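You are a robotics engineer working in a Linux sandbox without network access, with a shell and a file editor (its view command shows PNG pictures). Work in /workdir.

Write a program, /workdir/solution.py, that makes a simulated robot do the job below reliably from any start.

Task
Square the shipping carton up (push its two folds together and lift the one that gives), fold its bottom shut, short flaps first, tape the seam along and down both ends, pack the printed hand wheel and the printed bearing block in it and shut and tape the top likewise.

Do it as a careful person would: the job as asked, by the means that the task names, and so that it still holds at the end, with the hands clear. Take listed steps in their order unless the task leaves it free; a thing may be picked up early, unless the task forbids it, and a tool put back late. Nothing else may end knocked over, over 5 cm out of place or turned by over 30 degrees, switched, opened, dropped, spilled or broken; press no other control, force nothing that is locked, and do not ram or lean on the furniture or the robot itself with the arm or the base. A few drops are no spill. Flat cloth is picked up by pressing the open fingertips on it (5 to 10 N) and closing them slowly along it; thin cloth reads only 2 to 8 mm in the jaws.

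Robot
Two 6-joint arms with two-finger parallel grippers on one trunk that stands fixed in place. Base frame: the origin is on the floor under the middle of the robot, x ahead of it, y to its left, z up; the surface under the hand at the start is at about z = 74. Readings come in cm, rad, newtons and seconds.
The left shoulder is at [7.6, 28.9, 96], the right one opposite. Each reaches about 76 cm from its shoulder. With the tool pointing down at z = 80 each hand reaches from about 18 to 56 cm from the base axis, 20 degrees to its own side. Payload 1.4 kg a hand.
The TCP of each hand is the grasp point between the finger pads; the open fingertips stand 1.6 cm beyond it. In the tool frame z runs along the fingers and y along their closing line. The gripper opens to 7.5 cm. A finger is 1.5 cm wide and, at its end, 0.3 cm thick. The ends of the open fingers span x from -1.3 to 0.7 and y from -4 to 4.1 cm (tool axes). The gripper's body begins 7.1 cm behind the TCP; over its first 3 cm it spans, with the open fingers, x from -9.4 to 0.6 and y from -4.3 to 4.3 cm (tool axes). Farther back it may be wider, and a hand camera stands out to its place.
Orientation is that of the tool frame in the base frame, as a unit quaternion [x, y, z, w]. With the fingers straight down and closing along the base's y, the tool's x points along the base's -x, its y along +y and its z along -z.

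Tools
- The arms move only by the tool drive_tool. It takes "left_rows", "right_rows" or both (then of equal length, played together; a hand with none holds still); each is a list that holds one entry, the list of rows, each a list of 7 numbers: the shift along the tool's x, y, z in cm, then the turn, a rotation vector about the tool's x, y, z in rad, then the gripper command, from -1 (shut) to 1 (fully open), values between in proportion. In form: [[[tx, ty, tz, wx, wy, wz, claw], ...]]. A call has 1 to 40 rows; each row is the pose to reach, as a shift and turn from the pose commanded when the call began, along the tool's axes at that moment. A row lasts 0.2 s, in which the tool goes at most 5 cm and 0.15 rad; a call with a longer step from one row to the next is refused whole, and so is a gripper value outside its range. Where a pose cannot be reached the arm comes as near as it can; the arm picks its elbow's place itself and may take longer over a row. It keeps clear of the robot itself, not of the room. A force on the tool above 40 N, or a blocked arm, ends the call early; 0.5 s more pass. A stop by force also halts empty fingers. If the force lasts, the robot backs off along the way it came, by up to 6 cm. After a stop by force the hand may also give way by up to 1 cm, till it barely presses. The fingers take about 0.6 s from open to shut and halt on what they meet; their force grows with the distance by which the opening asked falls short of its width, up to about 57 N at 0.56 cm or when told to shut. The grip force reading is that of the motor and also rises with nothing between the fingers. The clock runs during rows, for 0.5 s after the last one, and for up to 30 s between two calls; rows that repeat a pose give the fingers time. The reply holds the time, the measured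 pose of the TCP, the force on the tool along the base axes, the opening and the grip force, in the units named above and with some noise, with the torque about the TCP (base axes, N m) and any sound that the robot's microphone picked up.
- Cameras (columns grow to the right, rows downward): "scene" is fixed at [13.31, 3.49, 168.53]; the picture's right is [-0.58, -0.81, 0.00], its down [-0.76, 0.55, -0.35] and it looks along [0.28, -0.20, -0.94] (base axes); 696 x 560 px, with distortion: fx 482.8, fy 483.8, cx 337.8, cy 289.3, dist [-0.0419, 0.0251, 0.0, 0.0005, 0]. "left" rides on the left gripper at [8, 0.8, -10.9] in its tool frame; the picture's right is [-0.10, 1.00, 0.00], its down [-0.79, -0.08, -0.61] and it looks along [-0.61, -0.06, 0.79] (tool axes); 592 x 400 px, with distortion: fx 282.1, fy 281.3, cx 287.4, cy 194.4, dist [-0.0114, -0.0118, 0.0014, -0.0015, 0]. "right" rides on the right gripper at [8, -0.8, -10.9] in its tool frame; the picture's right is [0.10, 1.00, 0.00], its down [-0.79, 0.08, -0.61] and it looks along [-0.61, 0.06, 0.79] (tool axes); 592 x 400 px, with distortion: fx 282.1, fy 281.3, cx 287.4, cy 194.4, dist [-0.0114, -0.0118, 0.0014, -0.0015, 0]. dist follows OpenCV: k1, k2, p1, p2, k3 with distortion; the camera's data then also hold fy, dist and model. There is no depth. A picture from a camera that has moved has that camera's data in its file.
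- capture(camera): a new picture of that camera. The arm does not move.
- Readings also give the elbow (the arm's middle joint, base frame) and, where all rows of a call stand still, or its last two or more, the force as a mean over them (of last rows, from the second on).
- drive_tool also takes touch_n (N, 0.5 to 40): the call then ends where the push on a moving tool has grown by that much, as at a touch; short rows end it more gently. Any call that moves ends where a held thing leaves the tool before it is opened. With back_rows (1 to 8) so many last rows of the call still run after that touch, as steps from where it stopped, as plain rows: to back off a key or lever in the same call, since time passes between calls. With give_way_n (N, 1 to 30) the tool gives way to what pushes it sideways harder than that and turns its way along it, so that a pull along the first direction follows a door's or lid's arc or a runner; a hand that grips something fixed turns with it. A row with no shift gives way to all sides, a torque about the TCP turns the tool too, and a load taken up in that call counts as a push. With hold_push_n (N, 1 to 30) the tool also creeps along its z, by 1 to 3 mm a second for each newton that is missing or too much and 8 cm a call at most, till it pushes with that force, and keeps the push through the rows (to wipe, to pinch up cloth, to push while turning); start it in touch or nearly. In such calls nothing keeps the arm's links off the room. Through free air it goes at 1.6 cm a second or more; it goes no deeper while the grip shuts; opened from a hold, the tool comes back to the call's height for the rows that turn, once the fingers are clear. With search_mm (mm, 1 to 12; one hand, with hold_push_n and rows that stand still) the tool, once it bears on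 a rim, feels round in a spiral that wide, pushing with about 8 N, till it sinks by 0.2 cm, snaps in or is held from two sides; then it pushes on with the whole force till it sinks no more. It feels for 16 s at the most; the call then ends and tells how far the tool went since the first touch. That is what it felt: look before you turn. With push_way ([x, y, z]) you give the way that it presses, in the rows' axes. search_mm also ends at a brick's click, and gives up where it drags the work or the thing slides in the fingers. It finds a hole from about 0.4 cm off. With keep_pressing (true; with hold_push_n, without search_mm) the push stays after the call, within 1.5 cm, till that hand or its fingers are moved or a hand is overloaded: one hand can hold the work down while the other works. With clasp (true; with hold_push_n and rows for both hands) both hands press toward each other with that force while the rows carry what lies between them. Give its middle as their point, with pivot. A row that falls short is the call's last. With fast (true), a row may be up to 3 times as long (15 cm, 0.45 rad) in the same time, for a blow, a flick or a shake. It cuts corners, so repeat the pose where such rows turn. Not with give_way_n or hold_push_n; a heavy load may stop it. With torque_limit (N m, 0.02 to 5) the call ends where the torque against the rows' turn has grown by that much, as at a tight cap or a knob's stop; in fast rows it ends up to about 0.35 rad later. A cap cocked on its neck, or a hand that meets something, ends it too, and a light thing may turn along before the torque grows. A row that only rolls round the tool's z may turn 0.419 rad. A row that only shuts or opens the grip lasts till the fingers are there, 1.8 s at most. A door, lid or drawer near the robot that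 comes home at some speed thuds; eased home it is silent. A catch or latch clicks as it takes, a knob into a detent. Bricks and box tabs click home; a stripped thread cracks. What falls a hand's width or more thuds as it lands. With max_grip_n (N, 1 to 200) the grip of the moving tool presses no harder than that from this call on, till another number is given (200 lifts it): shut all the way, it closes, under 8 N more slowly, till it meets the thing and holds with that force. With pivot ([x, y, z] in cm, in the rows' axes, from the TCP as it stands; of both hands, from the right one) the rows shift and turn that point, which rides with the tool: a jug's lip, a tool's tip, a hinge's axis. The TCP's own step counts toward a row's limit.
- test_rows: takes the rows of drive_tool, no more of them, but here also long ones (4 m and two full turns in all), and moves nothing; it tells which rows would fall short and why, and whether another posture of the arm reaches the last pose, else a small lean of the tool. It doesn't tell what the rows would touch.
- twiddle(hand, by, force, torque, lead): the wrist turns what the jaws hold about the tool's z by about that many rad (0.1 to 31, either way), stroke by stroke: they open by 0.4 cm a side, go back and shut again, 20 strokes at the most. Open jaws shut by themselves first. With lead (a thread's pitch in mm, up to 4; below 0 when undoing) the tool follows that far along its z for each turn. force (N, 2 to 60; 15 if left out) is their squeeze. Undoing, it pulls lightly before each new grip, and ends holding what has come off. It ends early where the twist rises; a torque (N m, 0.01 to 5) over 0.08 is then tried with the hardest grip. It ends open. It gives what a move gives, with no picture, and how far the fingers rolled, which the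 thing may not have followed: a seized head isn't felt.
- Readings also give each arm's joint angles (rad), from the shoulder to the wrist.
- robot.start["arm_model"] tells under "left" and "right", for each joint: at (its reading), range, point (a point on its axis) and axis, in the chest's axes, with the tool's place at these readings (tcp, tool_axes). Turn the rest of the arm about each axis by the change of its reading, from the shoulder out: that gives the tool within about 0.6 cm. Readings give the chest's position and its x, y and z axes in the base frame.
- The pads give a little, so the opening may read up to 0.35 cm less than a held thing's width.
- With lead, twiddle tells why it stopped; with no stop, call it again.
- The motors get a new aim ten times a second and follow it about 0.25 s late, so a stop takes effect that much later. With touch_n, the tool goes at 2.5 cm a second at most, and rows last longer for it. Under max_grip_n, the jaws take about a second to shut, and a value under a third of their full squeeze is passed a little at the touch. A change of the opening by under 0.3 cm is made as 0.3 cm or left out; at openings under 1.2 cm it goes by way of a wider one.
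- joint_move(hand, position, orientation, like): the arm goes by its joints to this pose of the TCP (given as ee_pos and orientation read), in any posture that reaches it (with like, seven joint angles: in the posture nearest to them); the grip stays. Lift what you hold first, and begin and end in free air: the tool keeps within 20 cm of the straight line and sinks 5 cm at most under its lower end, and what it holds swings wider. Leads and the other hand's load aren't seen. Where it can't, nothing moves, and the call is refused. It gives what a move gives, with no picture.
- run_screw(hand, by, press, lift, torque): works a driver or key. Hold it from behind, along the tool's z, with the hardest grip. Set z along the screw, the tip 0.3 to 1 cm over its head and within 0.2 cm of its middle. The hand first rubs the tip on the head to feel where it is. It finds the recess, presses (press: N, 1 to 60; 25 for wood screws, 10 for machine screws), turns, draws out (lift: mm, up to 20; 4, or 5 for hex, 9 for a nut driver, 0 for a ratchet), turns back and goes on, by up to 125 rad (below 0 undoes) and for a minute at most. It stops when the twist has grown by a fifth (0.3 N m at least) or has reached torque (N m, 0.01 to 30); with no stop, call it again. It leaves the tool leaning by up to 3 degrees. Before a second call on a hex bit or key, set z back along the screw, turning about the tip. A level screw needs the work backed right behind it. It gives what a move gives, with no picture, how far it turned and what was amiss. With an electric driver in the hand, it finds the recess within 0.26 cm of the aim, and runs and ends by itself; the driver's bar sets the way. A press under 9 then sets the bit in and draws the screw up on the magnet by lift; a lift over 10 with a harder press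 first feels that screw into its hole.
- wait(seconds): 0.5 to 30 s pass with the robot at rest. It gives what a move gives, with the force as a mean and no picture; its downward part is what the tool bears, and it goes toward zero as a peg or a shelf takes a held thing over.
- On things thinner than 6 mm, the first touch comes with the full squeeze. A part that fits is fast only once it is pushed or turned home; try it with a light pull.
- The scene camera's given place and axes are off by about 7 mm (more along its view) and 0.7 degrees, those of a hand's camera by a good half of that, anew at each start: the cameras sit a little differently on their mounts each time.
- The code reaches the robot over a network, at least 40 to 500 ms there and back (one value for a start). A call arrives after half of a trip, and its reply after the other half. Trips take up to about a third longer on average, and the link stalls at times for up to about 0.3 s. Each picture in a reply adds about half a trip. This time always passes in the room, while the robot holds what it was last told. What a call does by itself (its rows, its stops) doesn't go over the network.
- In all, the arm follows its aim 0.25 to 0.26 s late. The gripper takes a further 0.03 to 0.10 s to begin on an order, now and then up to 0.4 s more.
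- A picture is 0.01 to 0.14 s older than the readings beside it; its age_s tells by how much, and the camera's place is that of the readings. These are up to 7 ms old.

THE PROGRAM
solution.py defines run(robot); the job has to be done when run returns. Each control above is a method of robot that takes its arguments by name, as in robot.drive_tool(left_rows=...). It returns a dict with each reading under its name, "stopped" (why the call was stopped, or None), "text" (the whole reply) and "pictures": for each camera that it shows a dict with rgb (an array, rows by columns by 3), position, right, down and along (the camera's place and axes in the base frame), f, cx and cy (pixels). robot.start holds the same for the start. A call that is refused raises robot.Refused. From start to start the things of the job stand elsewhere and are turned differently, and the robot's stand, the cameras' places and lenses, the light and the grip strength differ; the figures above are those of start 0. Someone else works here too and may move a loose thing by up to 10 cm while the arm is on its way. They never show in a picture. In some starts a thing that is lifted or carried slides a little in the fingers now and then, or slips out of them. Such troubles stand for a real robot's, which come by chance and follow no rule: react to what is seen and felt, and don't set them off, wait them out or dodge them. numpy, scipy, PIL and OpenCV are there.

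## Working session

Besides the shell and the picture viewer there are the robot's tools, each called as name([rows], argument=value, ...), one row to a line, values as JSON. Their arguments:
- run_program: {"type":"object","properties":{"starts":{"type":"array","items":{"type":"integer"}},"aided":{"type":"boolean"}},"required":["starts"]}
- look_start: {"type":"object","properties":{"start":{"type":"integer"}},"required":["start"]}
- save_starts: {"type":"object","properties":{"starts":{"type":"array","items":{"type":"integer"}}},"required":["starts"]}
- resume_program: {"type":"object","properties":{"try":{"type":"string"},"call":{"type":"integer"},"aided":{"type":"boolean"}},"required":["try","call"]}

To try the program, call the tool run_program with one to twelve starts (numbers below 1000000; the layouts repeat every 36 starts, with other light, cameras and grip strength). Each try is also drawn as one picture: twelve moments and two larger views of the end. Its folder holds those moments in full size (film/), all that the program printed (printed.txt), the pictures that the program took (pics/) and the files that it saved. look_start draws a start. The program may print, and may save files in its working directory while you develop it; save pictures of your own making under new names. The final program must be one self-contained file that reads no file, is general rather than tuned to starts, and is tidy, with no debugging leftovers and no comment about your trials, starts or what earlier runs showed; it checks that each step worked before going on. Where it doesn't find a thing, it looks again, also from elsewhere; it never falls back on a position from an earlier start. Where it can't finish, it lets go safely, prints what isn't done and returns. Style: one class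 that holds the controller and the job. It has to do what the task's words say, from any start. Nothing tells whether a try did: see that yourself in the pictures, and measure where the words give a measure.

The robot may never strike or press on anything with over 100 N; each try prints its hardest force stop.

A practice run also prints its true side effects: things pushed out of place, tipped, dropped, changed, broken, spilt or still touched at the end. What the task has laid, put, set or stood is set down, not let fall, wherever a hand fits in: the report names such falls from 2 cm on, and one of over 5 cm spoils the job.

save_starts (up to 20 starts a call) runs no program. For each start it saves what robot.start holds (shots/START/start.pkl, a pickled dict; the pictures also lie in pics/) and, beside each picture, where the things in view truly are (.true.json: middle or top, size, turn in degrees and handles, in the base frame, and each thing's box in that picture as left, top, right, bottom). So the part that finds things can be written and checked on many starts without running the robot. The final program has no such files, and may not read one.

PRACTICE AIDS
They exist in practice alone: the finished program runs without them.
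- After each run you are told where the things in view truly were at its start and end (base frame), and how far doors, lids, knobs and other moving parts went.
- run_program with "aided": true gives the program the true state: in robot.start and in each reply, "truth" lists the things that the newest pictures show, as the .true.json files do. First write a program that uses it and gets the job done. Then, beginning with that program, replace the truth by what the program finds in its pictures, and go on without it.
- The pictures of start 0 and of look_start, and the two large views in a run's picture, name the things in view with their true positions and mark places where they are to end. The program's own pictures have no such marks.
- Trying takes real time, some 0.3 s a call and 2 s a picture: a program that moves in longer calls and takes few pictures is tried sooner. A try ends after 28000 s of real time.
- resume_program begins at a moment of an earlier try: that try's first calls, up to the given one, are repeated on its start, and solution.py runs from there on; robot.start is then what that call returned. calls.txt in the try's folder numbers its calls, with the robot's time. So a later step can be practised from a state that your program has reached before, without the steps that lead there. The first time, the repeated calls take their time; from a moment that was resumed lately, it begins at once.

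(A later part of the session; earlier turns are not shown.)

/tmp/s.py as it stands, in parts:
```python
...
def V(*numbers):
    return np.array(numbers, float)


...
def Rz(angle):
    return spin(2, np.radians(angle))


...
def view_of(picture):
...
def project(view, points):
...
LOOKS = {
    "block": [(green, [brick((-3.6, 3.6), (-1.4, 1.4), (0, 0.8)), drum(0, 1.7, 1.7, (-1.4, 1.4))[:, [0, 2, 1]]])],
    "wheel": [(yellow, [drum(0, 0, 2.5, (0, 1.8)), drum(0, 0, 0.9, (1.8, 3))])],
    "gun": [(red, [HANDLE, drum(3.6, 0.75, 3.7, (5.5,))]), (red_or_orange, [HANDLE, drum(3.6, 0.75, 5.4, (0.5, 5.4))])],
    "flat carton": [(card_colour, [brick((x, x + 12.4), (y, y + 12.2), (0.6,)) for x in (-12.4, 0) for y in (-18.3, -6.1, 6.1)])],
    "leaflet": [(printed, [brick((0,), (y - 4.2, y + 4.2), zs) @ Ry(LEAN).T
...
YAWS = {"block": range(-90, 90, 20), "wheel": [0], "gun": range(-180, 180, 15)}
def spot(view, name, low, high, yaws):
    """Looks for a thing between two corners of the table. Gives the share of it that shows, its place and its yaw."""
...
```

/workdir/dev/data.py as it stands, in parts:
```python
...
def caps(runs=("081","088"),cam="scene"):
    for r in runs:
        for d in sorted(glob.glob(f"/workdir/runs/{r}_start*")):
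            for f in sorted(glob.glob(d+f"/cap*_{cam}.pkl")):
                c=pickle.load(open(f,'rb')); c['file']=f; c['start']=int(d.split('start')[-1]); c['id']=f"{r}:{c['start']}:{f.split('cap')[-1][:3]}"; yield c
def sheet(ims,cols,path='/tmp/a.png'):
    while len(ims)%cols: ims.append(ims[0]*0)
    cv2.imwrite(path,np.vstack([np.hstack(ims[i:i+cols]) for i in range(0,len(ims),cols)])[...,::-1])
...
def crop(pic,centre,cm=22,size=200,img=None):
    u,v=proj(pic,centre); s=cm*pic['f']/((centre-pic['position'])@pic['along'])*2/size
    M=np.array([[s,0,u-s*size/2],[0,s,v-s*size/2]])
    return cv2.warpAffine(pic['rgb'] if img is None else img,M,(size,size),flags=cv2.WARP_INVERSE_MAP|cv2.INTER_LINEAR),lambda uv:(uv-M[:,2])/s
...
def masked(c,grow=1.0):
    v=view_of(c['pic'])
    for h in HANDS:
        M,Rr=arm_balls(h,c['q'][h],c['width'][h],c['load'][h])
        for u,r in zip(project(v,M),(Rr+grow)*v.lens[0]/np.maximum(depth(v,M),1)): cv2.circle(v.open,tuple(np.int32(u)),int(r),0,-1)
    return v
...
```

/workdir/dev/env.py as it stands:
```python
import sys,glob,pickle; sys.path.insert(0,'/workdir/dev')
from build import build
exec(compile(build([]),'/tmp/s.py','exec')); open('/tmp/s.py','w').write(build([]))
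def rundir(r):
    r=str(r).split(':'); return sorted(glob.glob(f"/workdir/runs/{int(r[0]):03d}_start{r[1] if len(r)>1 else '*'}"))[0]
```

```bash
cd /workdir && cat > dev/e26.py <<'E'
exec(open('/workdir/dev/data.py').read())
ims=[]
for s,name in ((113,'block'),(115,'block'),(118,'wheel')):
    cs=[c for c in caps(("104",),'*') if c['start']==s]
    i=[k for k,c in enumerate(cs) if 'scene' not in c['file'] and name not in c['things'] and c['k']>(14 if s==118 else 0)][0]
    for c in cs[i-1:i+3]:
        cam=c['file'].split('_')[-1][:-4]; v=view_of(c['pic']); t=[x for n,x in c['truth'].items() if name in n]
        if cam=='scene': v=masked(c); v=v._replace(lens=v.lens+c['lens'])
        if t: T=t[0]
        r=spot(v,name,V(*T['centre'])-12,V(*T['centre'])+12,YAWS[name])
        print(c['id'],cam,'true',T['centre'][:2],T['yaw'],'spot',round(r[0],2),r[1][:2].round(1).tolist(),round(r[2]),'known',name in c['things'] and (c['things'][name][0][:2].round(1).tolist(),round(c['things'][name][1])))
        if len(ims)%2==(cam!='scene') and c in cs[i-1:i+1]:
            im,f=crop(c['pic'],V(*T['centre']),8,200); im=np.ascontiguousarray(im)
            for b in LOOKS[name][0][1]: cv2.polylines(im,[cv2.convexHull(np.int32(f(project(v,r[1]+b@Rz(r[2]).T))))],True,(255,0,0))
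            ims.append(im)
sheet(ims,6)
E
python3 dev/e26.py
```

```text
104:113:011 scene true [53.9, -5.1] -125.0 spot 0.82 [53.9, -5.9] 55 known ([53.9, -6.0], 54)
104:113:013 right true [53.9, -5.1] -125.0 spot 0.98 [55.0, -3.4] 57 known FalseTraceback (most recent call last):
  File "/workdir/dev/e26.py", line 12, in <module>
    if len(ims)%2==(cam!='scene') and c in cs[i-1:i+1]:
                                      ^^^^^^^^^^^^^^^^
ValueError: The truth value of an array with more than one element is ambiguous. Use a.any() or a.all()
```

View /tmp/a.png

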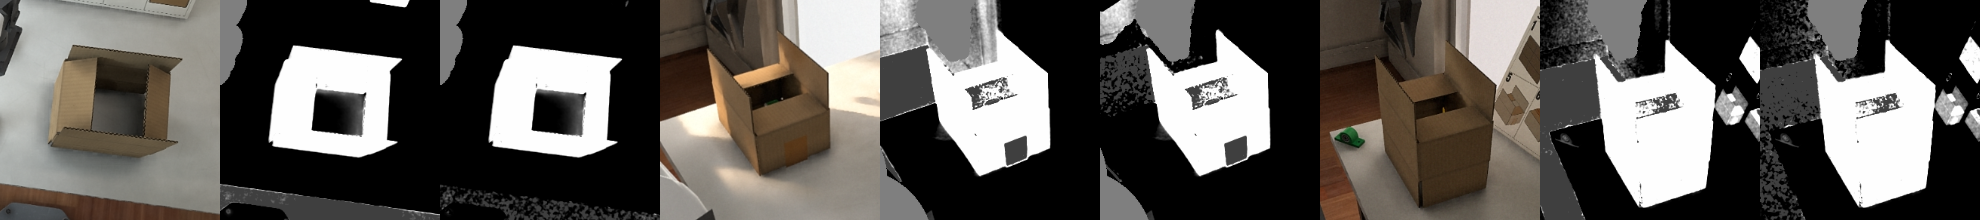

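```bash
cd /workdir && wc -l src/*.py && cat src/3_see.py
```

```text
   268 src/1_geo.py
   277 src/1z_vision.py
   247 src/2_ctrl.py
   208 src/3_see.py
   581 src/4_steps.py
   349 src/5_tape.py
  1930 total
    # ---------------------------------------------------------------- seeing

    def capture(self, camera):
        """A view by a camera, set right as far as that is known, with the arms blanked out."""
        self.now = {**self.now, **self.robot.capture(camera=camera)}
        view = view_of(self.now["pictures"][camera])
        if camera == "scene":
            view = view._replace(lens=view.lens + self.lens_error)
            view = against(view, self.backdrop) if self.backdrop else view
        else:
            (read, read_axes), (place, axes) = self.reading(camera), self.pose(camera)
            view = view._replace(eye=place + axes @ read_axes.T @ (view.eye - read), axes=axes @ read_axes.T @ view.axes)
        for hand in set(HANDS) - {camera}:
            middles, radii = arm_balls(hand, self.joints(hand), self.width[hand], self.load[hand])
            for pixel, distance, radius in zip(project(view, middles), depth(view, middles), radii + 1):
                if distance > radius and np.abs(pixel).max() < 3000:
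                    cv2.circle(view.open, tuple(np.int32(pixel)), int(radius * view.lens[0] / distance), 0, -1)
        return view

    def sight(self, hand, q, targets):
        """Room between an arm and the scene camera's lines of sight to the targets."""
        middles, radii = arm_balls(hand, q, self.width[hand], self.load[hand])
        offset = middles - self.eye
        along = np.maximum(offset @ unit(targets - self.eye).T, 0)
        return (np.sqrt(np.maximum((offset ** 2).sum(-1)[..., None] - along ** 2, 0)).min(-1) - radii).min(-1)

    def look(self, targets):
        """Takes the arms out of the scene camera's view of the targets and gives that view."""
        goals = {}
        for hand in HANDS:
            now = self.joints(hand)
            if self.sight(hand, now, targets) > 1.5:
                continue
            poses = [(V(6, 30 * SIDE[hand], height) + reach * heading(SIDE[hand] * swing),
                      Rz(SIDE[hand] * swing) @ leaning(X, tilt))
                     for swing, reach, height, tilt in product(range(-15, 106, 15), (24, 32, 42), (86, 98), (0, 30))]
            poses = [pose for pose in poses if inverse(hand, pose)[1] > 0.1]
            q = np.array([inverse(hand, pose)[0] for pose in poses])
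            merit = (np.minimum(self.sight(hand, q, targets), 4) + 10 * np.minimum(self.clearance(hand, q, without=("arm",)) - 4, 0)
                     - np.abs(q - now).max(1) - 0.3 * np.abs(q - now).sum(1))
            if np.abs(q - now).max(1)[np.argmax(merit)] > 0.1:
                goals[hand] = poses[np.argmax(merit)]
        if goals:
            self.travel(goals)
        return self.capture("scene")

    def views(self, targets, count=4):
        """One view of the targets after another: by the scene camera, then by the hands' cameras, each time from the
        place that shows best what they haven't shown yet."""
        if self.overhead:
            yield self.look(targets)
        options, wanted = [], np.ones(len(targets))
        for hand, swing, reach, height, tilt in product(HANDS, range(-75, 76, 15), range(20, 50, 6), (96, 102), (0, 12, 25)):
            p, R = V(6, 30 * SIDE[hand], height) + reach * heading(swing), leaning(heading(swing), tilt)
            q, room = inverse(hand, (p, R))
            if room > 0.05 and self.clearance(hand, q, 7.5, ("arm",)) > 2:
                rays = unit(targets - p - R @ LENS)
                ahead, aside = np.degrees(np.arcsin(rays @ R[:, :2] * (-1, 1))).T
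                shown = ramp(np.abs(ahead - 28), 25, 15) * ramp(np.abs(aside), 40, 25)
                options.append((shown * rays[:, 2] ** 2, hand, (p, R, 7.5)))
        for _ in range(min(count, len(options))):
            shown, hand, pose = options.pop(np.argmax([option[0] @ wanted for option in options]))
            wanted *= 1 - 0.9 * shown
            options = [(merit * (0.5 if apart(other, pose)[0] < 8 else 1), by, other) for merit, by, other in options]
            self.give_room(hand)
            self.travel({hand: pose})
            self.wait(0.5)
            yield self.capture(hand)
            if self.overhead:
                yield self.capture("scene")

    def survey(self):
        """Finds the table's edges and the things on it, and sets the scene camera right by the fingertips."""
        self.carton, self.things, self.backdrop = None, {}, None
        table = V(*product((28, 45, 62), range(-62, 26, 12), [TABLE]))
        for view in self.views(table):
            if self.see_table(view):
                break
        else:
            raise Trouble("the carton or the leaflet is not to be seen")
        if self.overhead:
            self.calibrate()
            if not self.see_table(self.look(table)):
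                self.see_carton()
            self.backdrop = blanked(self.capture("scene"), self.carton, 6)
        self.find_missing()
        self.gun_home = self.things["gun"]
        self.plan_stands()

    def see_table(self, view):
        """Reads the whole layout from one view. Tells whether the flat carton and the leaflet show in it."""
        share, place, yaw = spot(view, "flat carton", (25, -50), (68, 20), range(-90, 90, 10))
        if share < 0.6:
            return False
        judge = carton_judge(view)
        carton = max((fit_carton(judge, resting(place, Rz(yaw + flip) @ LYING, 2, (0, 0, 0, 0)), 0.4) for flip in (0, 180)),
                     key=lambda fit: fit[0])[1]
        share, place, yaw = spot(blanked(view, carton), "leaflet", (carton.centre[0] + 8, -50), (95, 20), range(-16, 17, 8))
        if share < 0.3:
            return False
        self.carton, self.seen, self.leaflet = carton, carton, Thing(place - X, yaw - 2)
        self.things = {name: thing for name in SIZE if (thing := self.locate(view, name))}
        places = np.array([thing.centre for thing in self.things.values()] + [carton.centre + V(-9, 12, 0)])
        edge, side = table_edges(view)
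        self.edge, self.side = min(edge, places[:, 0].min() - 2), max(side, places[:, 1].max() + 2)
        return True

    def calibrate(self):
        """Holds shut fingertips over the flat carton, across the scene camera's line of sight, and sees how far off they show."""
        options, shifts = [], []
        for hand, aside, way, tilt in product(HANDS, (6, 0, -6), range(-90, 91, 15), (30, 42, 55)):
            behind = self.carton.centre + aside * self.carton.axes[:, 0]
            ray, R = unit(behind - self.eye), leaning(heading(way), tilt)
            tip = behind + ray * 6 / ray[2]
            q, reach = inverse(hand, (tip - R @ TIP, R))
            if reach > 0.15 and self.clearance(hand, q, 0, ("arm",)) > 2:
                room = self.sight(hand, q, tip[None] + 3 * unit(R[:, 2] - ray * (ray @ R[:, 2])))
                options.append((min(room, 2) - 3 * max(R[:, 2] @ ray, 0.35) - np.linalg.norm(tip[:2] - (43, -10)) / 100, hand, tip, R))
        for _ in range(min(4, len(options))):
            _, hand, tip, R = max(options, key=lambda option: option[0])
            options = [(merit - 0.4 * (other == hand) * (apart((tip, R), pose)[1] < 0.2), other, *pose) for merit, other, *pose in options]
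            self.give_room(hand)
            self.travel({hand: (tip - R @ TIP, R, 0)})
            self.grip(0, hand)
            view = self.capture("scene")
            place, axes = self.pose(hand)  # the thin ends of the fingers blur, so they seem to be higher
            shift, match = fingertip_shift(view._replace(open=np.ones_like(view.open)), (place + 0.8 * Z, axes))
            near = [other for other in shifts if np.linalg.norm(other - shift) < 0.9 * view.lens[0] / depth(view, tip)]
            if match > 0.65 and near:
                self.lens_error = self.lens_error + V(0, 0, *np.mean(near + [shift], 0))
                return
            shifts += [shift] * (match > 0.65)
        raise Trouble("the fingertips don't show in the scene camera")

    def locate(self, view, name, near=None, least=0.5):
        """A part or the gun as it shows in a view, anywhere on the table or near a place; or None."""
        low, high = ((16, -80 if name == "gun" else -50), (82, 36)) if near is None else (near - 12, near + 12)
        share, place, yaw = spot(view, name, low, high, YAWS[name])
        return Thing(place + SIZE[name][2] / 2 * Z, yaw) if share > least else None

    def find(self, name):
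        """Looks for a loose thing all over the table. A part may be in the carton."""
        areas = [V(*product((28, 45, 62), range(-64, -15, 12) if name == "gun" else range(-22, 27, 12), [TABLE]))]
        fits_in = name in PARTS and self.top_is_up()
        if fits_in:
            areas.insert(0, self.carton.centre + V(*product((-4, 4), (-4, 4), [-3])))
        found = (self.locate(view, name, least=0.35 if fits_in else 0.5) for view in chain(*map(self.views, areas)))
        thing = next(filter(None, found), None)
        if thing and fits_in and box_distance(thing.centre + Z, carton_box(self.carton)) < 0:
            self.packed.add(name)
        elif thing:
            self.things[name] = thing
            self.packed.discard(name)
        elif name not in self.packed:
            raise Trouble("the " + name + " is not to be seen")

    def find_missing(self):
        for name in sorted(set(SIZE) - set(self.things) - self.packed):
            self.find(name)

    def see_close(self, hand, name):
        """Looks at a thing with the hand that is about to take it."""
        known = self.things.pop(name)
        thing = self.locate(self.capture(hand), name, known.centre, 0.12 if name == "gun" else 0.3)
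        if thing is None:
            raise Trouble("the " + name + " is gone")
        turned = wrap(thing.yaw - known.yaw, 360 if name == "gun" else 180) * (name != "wheel")
        shift = thing.centre - known.centre
        off = np.linalg.norm(shift + (Rz(known.yaw + turned) - Rz(known.yaw)) @ GUN_GRIP * (name == "gun"))
        if off > 2.5 or abs(turned) > 20:
            self.things[name] = thing
            raise Trouble("the " + name + " was moved")
        trust = np.interp(max(off, abs(turned) / 7), (1.2, 2.5), (0.35, 0.8))
        self.things[name] = Thing(known.centre + trust * shift, known.yaw + trust * turned)
        return self.things[name]

    def see_carton(self):
        """Sees how the carton lies now, starting from how it should, and where the other things are. Gives the view."""
        for view in self.views(np.vstack([panels(self.carton), panels(self.seen)]).reshape(-1, 3)):
            judge = carton_judge(view)
            folded = standing(self.carton) and self.seen.flaps[int(self.top_is_up()), ::2].min() > 40
            bends = range(42, 97, 6) if folded else range(-30, 121, 6)
            merit, carton = fit_carton(judge, self.carton, 1.3, bends)
            for limit, guesses in ((0.08, lambda: [fit_carton(judge, self.carton, 4)[1], self.seen]),
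                                   (0.2, lambda: tumbled(view, judge, self.seen))):
                for guess in guesses() if misfit(view, carton) > limit else []:
                    merit, carton = max((merit + 10, carton), fit_carton(judge, guess, 2, bends), key=lambda fit: fit[0])
                    merit = judge(carton)
            if misfit(view, carton) < 0.25 and sample(view.open, project(view, panels(carton))).mean() > 0.6:
                self.carton = self.seen = carton
                self.jammed = self.jammed and carton.flaps[int(self.top_is_up()), 1::2].min() < 15
                if self.rolled:
                    self.taped, self.rolled = self.taped + bool(not standing(carton) or tape_shows(view, carton)), False
                for name, thing in self.things.items():
                    self.things[name] = self.locate(blanked(view, carton), name, thing.centre, 0.62) or thing
                return view
        raise Trouble("the carton is not to be seen")

    def check_carton(self):
        """Makes sure that the carton was not moved while the hands came to it."""
        if not self.overhead:
            return
        judge = carton_judge(self.capture("scene"))
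        merit, carton = fit_carton(judge, self.carton, 4)
        if merit > judge(self.carton) + 45 and apart(carton, self.carton)[0] > 2:
            self.carton = carton
            raise Trouble("the carton was moved")
```

```bash
cd /workdir && cat src/5_tape.py
```

```text
    # ---------------------------------------------------------------- the tape gun

    def gun_pose(self, gun, hold, grip=GUN_GRIP):
        return gun.centre + Rz(gun.yaw) @ grip, Rz(gun.yaw) @ hold

    @staticmethod
    def gun_load(hold, grip):
        return np.column_stack([(GUN_BALLS[:, :3] - grip) @ hold, GUN_BALLS[:, 3]])

    def taping_ease(self, gun):
        """How well the right hand can take the gun for taping as it lies."""
        pose = self.gun_pose(gun, GUN_HOLD)
        return self.ease("right", [pose, self.above(pose, 8)], 5.2, ("gun", "arm"))

    def take_gun(self, hold, grip=GUN_GRIP):
        """Takes the gun by its handle. Gives the place where it lay."""
        self.travel({"right": (*self.above(self.gun_pose(self.things["gun"], hold, grip), 8), 6.5)})
        gun = self.see_close("right", "gun")
        pose = self.gun_pose(gun, hold, grip)
        self.follow({"right": [self.above(pose, 5), pose]}, speed=1.5)
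        del self.things["gun"]
        if not 1.5 < self.grip(0, "right") < 3.2:
            self.follow({"right": [(*pose, 6.5), self.above(pose, 8)]})
            raise Trouble("the fingers missed the gun's handle")
        self.load["right"] = self.gun_load(hold, grip)
        self.put_down["right"] = lambda: self.bring_gun(gun, hold, grip)
        return gun

    def lift_gun(self, hold, grip=GUN_GRIP):
        self.follow({"right": [self.carrying(self.shifted("right", 7 * Z), hold, grip)]}, speed=1.2, hold=0)

    def bring_gun(self, goal, hold, grip=GUN_GRIP):
        self.give_room("right")
        pose = self.gun_pose(goal, hold, grip)
        self.travel({"right": self.carrying((pose[0] + 7 * Z, pose[1]), hold, grip)}, speed=2.5)
        self.set_gun_down(goal, hold, grip)

    def carrying(self, pose, hold, grip, share=1.0):
        return pushing("right", pose, ((GUN_MIDDLE - grip) @ hold, share * GUN_WEIGHT * Z))

    def set_gun_down(self, gun, hold, grip=GUN_GRIP):
        pose = self.gun_pose(gun, hold, grip)
        self.follow({"right": [self.carrying((pose[0] + 0.6 * Z, pose[1]), hold, grip), pose]}, speed=1)
        self.let_go("right", "gun")
        self.things["gun"] = gun
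        self.follow({"right": [self.above(pose, 8)]}, hold=0)

    def swivel_gun(self, goal):
        """Takes the gun from its handle's end and lays it at the goal."""
        gun, options = self.things["gun"], []
        for pitch, roll, back in product((0, 12, 24, 36), (0, -10, -20), (0, 2.5)):
            hold, grip = Rx(roll) @ Ry(-pitch) @ DOWN, GUN_GRIP - back * X
            poses = [self.gun_pose(place, hold, grip) for place in (gun, goal)]
            ease = self.ease("right", poses + [self.above(pose, 8) for pose in poses], 5.2, ("gun", "arm"))
            options.append((ease - pitch / 200 - back / 10 + roll / 50, hold, grip))
        _, hold, grip = max(options, key=lambda option: option[0])
        gun = self.take_gun(hold, grip)
        first, last = (self.gun_pose(place, hold, grip) for place in (gun, goal))
        if abs(first[0][1] - last[0][1]) > 12:
            self.lift_gun(hold, grip)
            return self.bring_gun(goal, hold, grip)
        self.follow({"right": [self.carrying((p + 2 * Z, R), hold, grip) for p, R in
                               (first, between(first, last, 0.5), last)]}, speed=1.2, turn=0.09, hold=0)
        self.set_gun_down(goal, hold, grip)

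    def gun_rest(self):
        """Where to lay the gun so that the hand gets the grip that taping needs: at home, or swung round near it."""
        if self.taping_ease(self.gun_home) >= 0.9:
            return self.gun_home
        handle = self.gun_pose(self.gun_home, DOWN)[0]
        handle[0] = min(handle[0], max(self.edge + 11, 33))
        places = [Thing(handle - Rz(yaw) @ GUN_GRIP, yaw) for yaw in range(20, 85, 5)]
        return max(places, key=lambda place: self.taping_ease(place) - place.yaw / 1000)

    # ---------------------------------------------------------------- taping

    def seam_axes(self):
        """Axes along the seam away from the robot, to its left and up."""
        return Rz(self.long_axis())

    def roller_pose(self, place, pitch):
        """The hand's pose that puts the gun's roller at a place, given in the seam's axes from the middle of the top.
        An offset to the side comes mostly from the gun sitting askew in the fingers."""
        gun = self.seam_axes() @ Ry(pitch) @ Rx(90) @ Ry(2 * self.offset[1])
        return self.rim() + BOARD / 2 * Z + self.seam_axes() @ place + gun @ (GUN_GRIP - ROLLER), gun @ GUN_HOLD

    def roller_command(self, place, pitch, force=(0, 0, 0)):
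        return pushing("right", self.roller_pose(place + self.trim + self.offset, pitch),
                       ((GUN_MIDDLE - GUN_GRIP) @ GUN_HOLD, GUN_WEIGHT * Z),
                       ((ROLLER - GUN_GRIP) @ GUN_HOLD, self.seam_axes() @ force))

    def roller(self):
        """Where the readings put the roller, in the seam's axes."""
        p, R = self.pose("right")
        return (p + R @ GUN_HOLD.T @ (ROLLER - GUN_GRIP) - self.rim() - BOARD / 2 * Z) @ self.seam_axes() - self.offset

    def roll(self, place, pitch, force=(0, 0, 0), steer=(1, 1, 1), tries=1, speed=0.8):
        """Moves the roller and corrects its place along the axes that are steered. Counts the rips of drawn tape."""
        rips = 0
        for _ in range(tries):
            self.follow({"right": [self.roller_command(place, pitch, force)]}, speed=speed)
            rips += self.heard.count("rip")
            error = (place - self.roller()) * steer
            self.trim = np.clip(self.trim + 0.7 * error, -2.5, 2.5)
            if np.abs(error).max() < 0.3:
                break
        return rips

    def feel(self, place, pitch, toward, force=2.5):
        """Pushes the gun on a face of the carton that it should meet at this place, and corrects the offset by that."""
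        for depth in (0, 1.5, 3):
            self.roll(place + depth * toward, pitch, force * toward, 1 - np.abs(toward))
            beyond = (self.roller() - place) @ toward
            if beyond < depth + 0.6:
                self.offset = self.offset + beyond * toward
                return
        raise Trouble("the gun does not meet the carton")

    def gun_joints(self, way):
        """The right arm's joint angles along a way of the roller, and the least room to their limits."""
        solved = [inverse("right", self.roller_pose(V(*place), pitch)) for *place, pitch in way]
        return np.array([q for q, _ in solved]), min(reach for _, reach in solved)

    def press_seam(self, along, stops, skews, way):
        """Ease and commands, one for each (height, force, opening), for the left hand to bear on both long flaps
        while the gun goes its way."""
        right, options = self.gun_joints(way)[0], []
        for skew, tilt in product(skews, (42, 50, 58)):
            R = leaning(heading(self.long_axis() + skew), tilt)
            poses = [(*touching("left", self.rim() + self.seam_axes() @ V(along, 0, BOARD / 2 + height), R, -force * Z,
                                V(0.6, 0, 1.6)), width) for height, force, width in stops]
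            left = np.tile(inverse("left", poses[-1])[0], (len(way), 1))
            room = self.clearance("left", left, stops[-1][2], ("carton",), right).min()
            options.append((min(self.ease("left", poses), room / 2 + 0.5) + room / 1000, poses))
        return max(options, key=lambda option: option[0])

    def flap_press(self):
        return self.press_seam(-3, ((7, 0, 7.5), (4, 0, 7.5), (2, 6, 7), (1, 10.5, 6), (0.5, 13, 5.5), (0, 15, 5)), (-25,), FAR_WAY)

    def anchor_press(self):
        return self.press_seam(5, [(5, 0, 1.5), (0.3, 0, 1.5)] + [(0, force, 1.5) for force in (8, 13, 17)], (-75, -60, -45), NEAR_WAY)

    def bear_down(self, poses):
        """Presses the left hand on the seam, through these poses or until it presses hard enough."""
        self.travel({"left": poses[0]})
        if self.way_out.get("right") is None:
            self.check_carton()
        self.way_out["left"] = lambda: self.follow({"left": [poses[1][:2], poses[0][:2]]}, speed=1.5, hold=0)
        for way in [poses[1:3]] + [[pose] for pose in poses[3:]]:
            self.follow({"left": way}, speed=1)
            if self.now["left_wrist_force"][2] > 24:
                return

    def leave_seam(self):
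        """Takes the roller off the carton and upward, which cuts the tape."""
        along, _, height = self.roller()
        along += 2 * np.sign(along) * (height < 0)
        pitch = np.interp(along, (-11, -7, -2, 3, 9), (46, 50, 65, 78, 86))
        self.follow({"right": [self.roller_command(V(along, 0, height), pitch)]}, speed=0.8)
        self.follow({"right": [self.roller_command(V(along, 0, 8), max(pitch, 60))]}, speed=1.5)

    def tape(self):
        """Holds the long flaps down and rolls tape up the far wall, along the seam and down the near wall."""
        self.trim, self.offset = np.zeros(3), np.zeros(3)
        self.give_room("right")
        rest = self.gun_rest()
        self.take_gun(GUN_HOLD)
        self.lift_gun(GUN_HOLD)
        self.bear_down(self.flap_press()[1])
        if self.tip("left")[2] > self.rim()[2] + 2.4:
            raise Trouble("the long flaps don't lie flat")
        self.set_flaps(1, 90)
        self.travel({"right": self.roller_command(V(7.5, -6, 5), 86)}, speed=2.5)
        self.way_out["right"] = self.leave_seam
        self.feel_for_carton()
        self.tape_wall(REACH, 88, -4.5 * X, (-2.6, -4, -5.2, -4, -2.6, -0.9))
        self.tape_far_end()
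        self.way_out.pop("left")()
        self.travel({"left": self.shifted("left", self.seam_axes() @ V(-2, 20, 2))})
        self.tape_top(np.arange(7.6, -7.8, -0.9))
        self.roll_top(-7.7, 2)
        self.bear_down(self.anchor_press()[1])
        self.tape_near_end()
        self.tape_wall(-REACH, 36, V(4.2, 0, -0.5), (-2.6, -1.2, -2.6, -4, -5.2))
        self.rolled = True
        for hand in HANDS[::-1]:
            self.way_out.pop(hand)()
        self.bring_gun(rest, GUN_HOLD)

    def tape_wall(self, along, pitch, force, heights):
        """Rolls up and down a wall, and again a little to the side until the tape rips all the way."""
        middle, total = self.offset[1], 0
        for attempt, aside in enumerate(ASIDE):
            self.offset[1] = middle + aside
            if attempt:
                self.roll(V(along + np.sign(along) * 0.8, 0, heights[0]), pitch, tries=2)
            rips = sum(self.roll(V(along, 0, height), pitch, force, (0, 1, 1)) for height in heights)
            total += rips
            if rips >= 3:
                return
        if total < 4:
            raise Trouble("the tape does not take on the end wall")
        self.offset[1] = middle

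    def feel_for_carton(self):
        """Touches the carton's top and far wall with the gun, to learn how far off the readings are."""
        self.roll(V(7.5, -6, 3.2), 86)
        self.feel(V(7.5, -6, ROLLER_RADIUS), 86, -Z, 3.5)
        self.follow({"right": [self.roller_command(place, 87) for place in (V(7.5, -6, 3), V(REACH + 2, 0, 3))]}, hold=0)
        self.roll(V(REACH + 2, 0, -3), 88, tries=2, speed=1.5)
        self.feel(V(REACH, 0, -3), 88, -X)

    def roll_top(self, along, force=7):
        """Rolls to a place on the seam. Gives the count of rips, or None if the roller has dropped over an edge."""
        pitch = np.interp(along, (-11, -9.5, -7, -2, 3, 9), (36, 42, 50, 65, 78, 83))
        rips = self.roll(V(along, 0, ROLLER_RADIUS), pitch, -force * Z, (1, 1, 0))
        drop = ROLLER_RADIUS + 0.5 - self.roller()[2]
        if drop < 1:
            self.offset[2] -= drop
            return rips

    def land(self, along, pitch):
        """Sets the roller on the seam from above."""
        self.roll(V(along, 0, 3.2), pitch, tries=2)
        self.roll(V(along, 0, ROLLER_RADIUS), pitch, -3.5 * Z, (1, 1, 0))
        self.offset[2] += self.roller()[2] - ROLLER_RADIUS

    def tape_far_end(self):
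        """Lifts the roller over the far edge, sets it down and rolls back to that edge."""
        def climb():
            self.trim[0] = 0
            self.roll(V(REACH + 0.8, 0, -0.5), 88, steer=(0, 1, 0))
            self.roll(V(REACH + 0.3, 0, 3.2), 86, tries=2)
            self.land(7.6, 83)
        climb()
        for along in (7.6, 8.4, 9.1, 9.7, 10.2):
            if self.roll_top(along) is None:
                return climb()

    def tape_top(self, stops):
        """Rolls along the seam. Where the tape stops ripping, it goes back and tries a little to the side."""
        k, last, attempt, middle = 0, 1, 0, self.offset[1]
        while k < len(stops):
            if self.roll_top(stops[k]) and k >= last:
                last, attempt, middle = k, 0, self.offset[1]
            k += 1
            if k - last > 3:
                attempt = (attempt + 1) % 5
                self.offset[1] = middle + ASIDE[attempt]
                k, last = (last + 1, last) if attempt else (k, k - 1)

    def tape_near_end(self):
        """Rolls on until the roller drops over the near edge, and feels for the wall below it."""
        for along in np.arange(-7.7, -15, -0.7):
            if self.roll_top(along, 6) is None:
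                break
        else:
            raise Trouble("the gun does not find the near edge")
        self.offset[0] += self.roller()[0] + REACH - 0.6
        self.trim[0] = 0
        self.roll(V(-REACH - 1.2, 0, -1.5), 36, steer=(1, 1, 0))
        self.roll(V(-REACH - 1.2, 0, -3), 36, tries=2)
        self.feel(V(-REACH, 0, -3), 36, X)

    # ---------------------------------------------------------------- the job

    def next_step(self):
        """What is to be done next, by what was last seen: its name, the action and how often it may be tried."""
        carton, top = self.carton, self.taped > 0
        if not self.stands:
            return "find the things", self.survey, 3
        end, gun = "top" if top else "bottom", self.things["gun"]
        if self.taped == 2:
            if np.linalg.norm(gun.centre - self.gun_home.centre) > 2.5 or abs(wrap(gun.yaw - self.gun_home.yaw)) > 14:
                return "put the tape gun back", lambda: self.swivel_gun(self.gun_home), 5
            return None
        if not standing(carton):
            if carton.shear < 30:
                return "open the flat carton", self.open_up, 16
            return "stand the carton " + ("on its bottom" if top else "up"), self.stand_up, 4
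        if top != self.top_is_up():
            return "turn the carton over", self.tip_over, 4 * top
        for name in PARTS:
            if top and name not in self.packed:
                return "pack the " + name, lambda: self.pack(name), 6
        long, short = carton.flaps[int(top), ::2].min(), carton.flaps[int(top), 1::2].min()
        shorts, longs = (f"fold the {kind} {end} flaps" for kind in ("short", "long"))
        place = self.stands[top][0] if top else self.square_place()
        across = self.stands_at(place, 90, 1 if top else 2)
        flat = 80 + 6 * across + 5 * self.tries[longs] - 3 * max(self.tries[shorts] - 1, 0)  # else the long flaps jam
        if long < 35 and short < flat:
            if not top and abs(carton.shear - 90) > 6 and carton.flaps[0, 1::2].max() < 20:
                if not self.stands_at(place, 90, 4):
                    return "turn the carton to square it", lambda: self.turn(place, 90), 4
                return "square the carton", self.twist, 5
            if not across:
                return f"turn the carton for its short {end} flaps", lambda: self.turn(place, 90), 7
            if self.jammed:
                return f"spread the long {end} flaps", self.spread, 3
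            return shorts, lambda: self.fold(0), 7
        if long < 35:
            if not self.stands_at(*self.stands[top]):
                return f"turn the carton for its long {end} flaps", lambda: self.turn(*self.stands[top]), 9
            return longs, lambda: self.fold(1), 4
        if not self.stands_at(*self.stands[top], 2) and self.tries["slide the carton to tape its " + end] < 3:
            return "slide the carton to tape its " + end, lambda: self.shove(*self.stands[top]), 3
        if self.taping_ease(gun) < 0.5:
            return "lay the gun ready", lambda: self.swivel_gun(self.gun_rest()), 10
        return "tape the " + end, self.tape, 5

    def let_loose(self):
        """After a trouble: draws the hands back and sets down what they still hold."""
        self.wait(1)
        for hand in HANDS:
            if self.load[hand] is not None and self.now[hand + "_width"] < 0.6:
                self.load[hand] = None
                del self.put_down[hand]
                self.way_out.pop(hand, None)
        for hand in HANDS[::-1]:
            self.attempt(lambda: self.withdraw(hand))
        for put_down in list(self.put_down.values()):
            put_down()

    def attempt(self, *actions):
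        """Runs the actions, up to the first trouble. Tells whether there was none."""
        try:
            for action in actions:
                action()
            return True
        except (Trouble, self.robot.Refused) as trouble:
            self.trouble = str(trouble)
            return False

    def run(self):
        while step := self.next_step():
            name, action, limit = step
            self.tries[name] += 1
            checks = [self.see_carton, self.find_missing] if self.stands else []
            if self.tries[name] > limit or not (self.attempt(action, *checks) or any(
                    self.attempt(self.let_loose, *checks) for _ in range(3))):
                self.attempt(self.let_loose)
                print("Not done: could not", name, "nor do what comes after it. Last trouble:", self.trouble)
                return
        print("Done: the carton is packed and taped.")


def run(robot):
    Job(robot).run()
```

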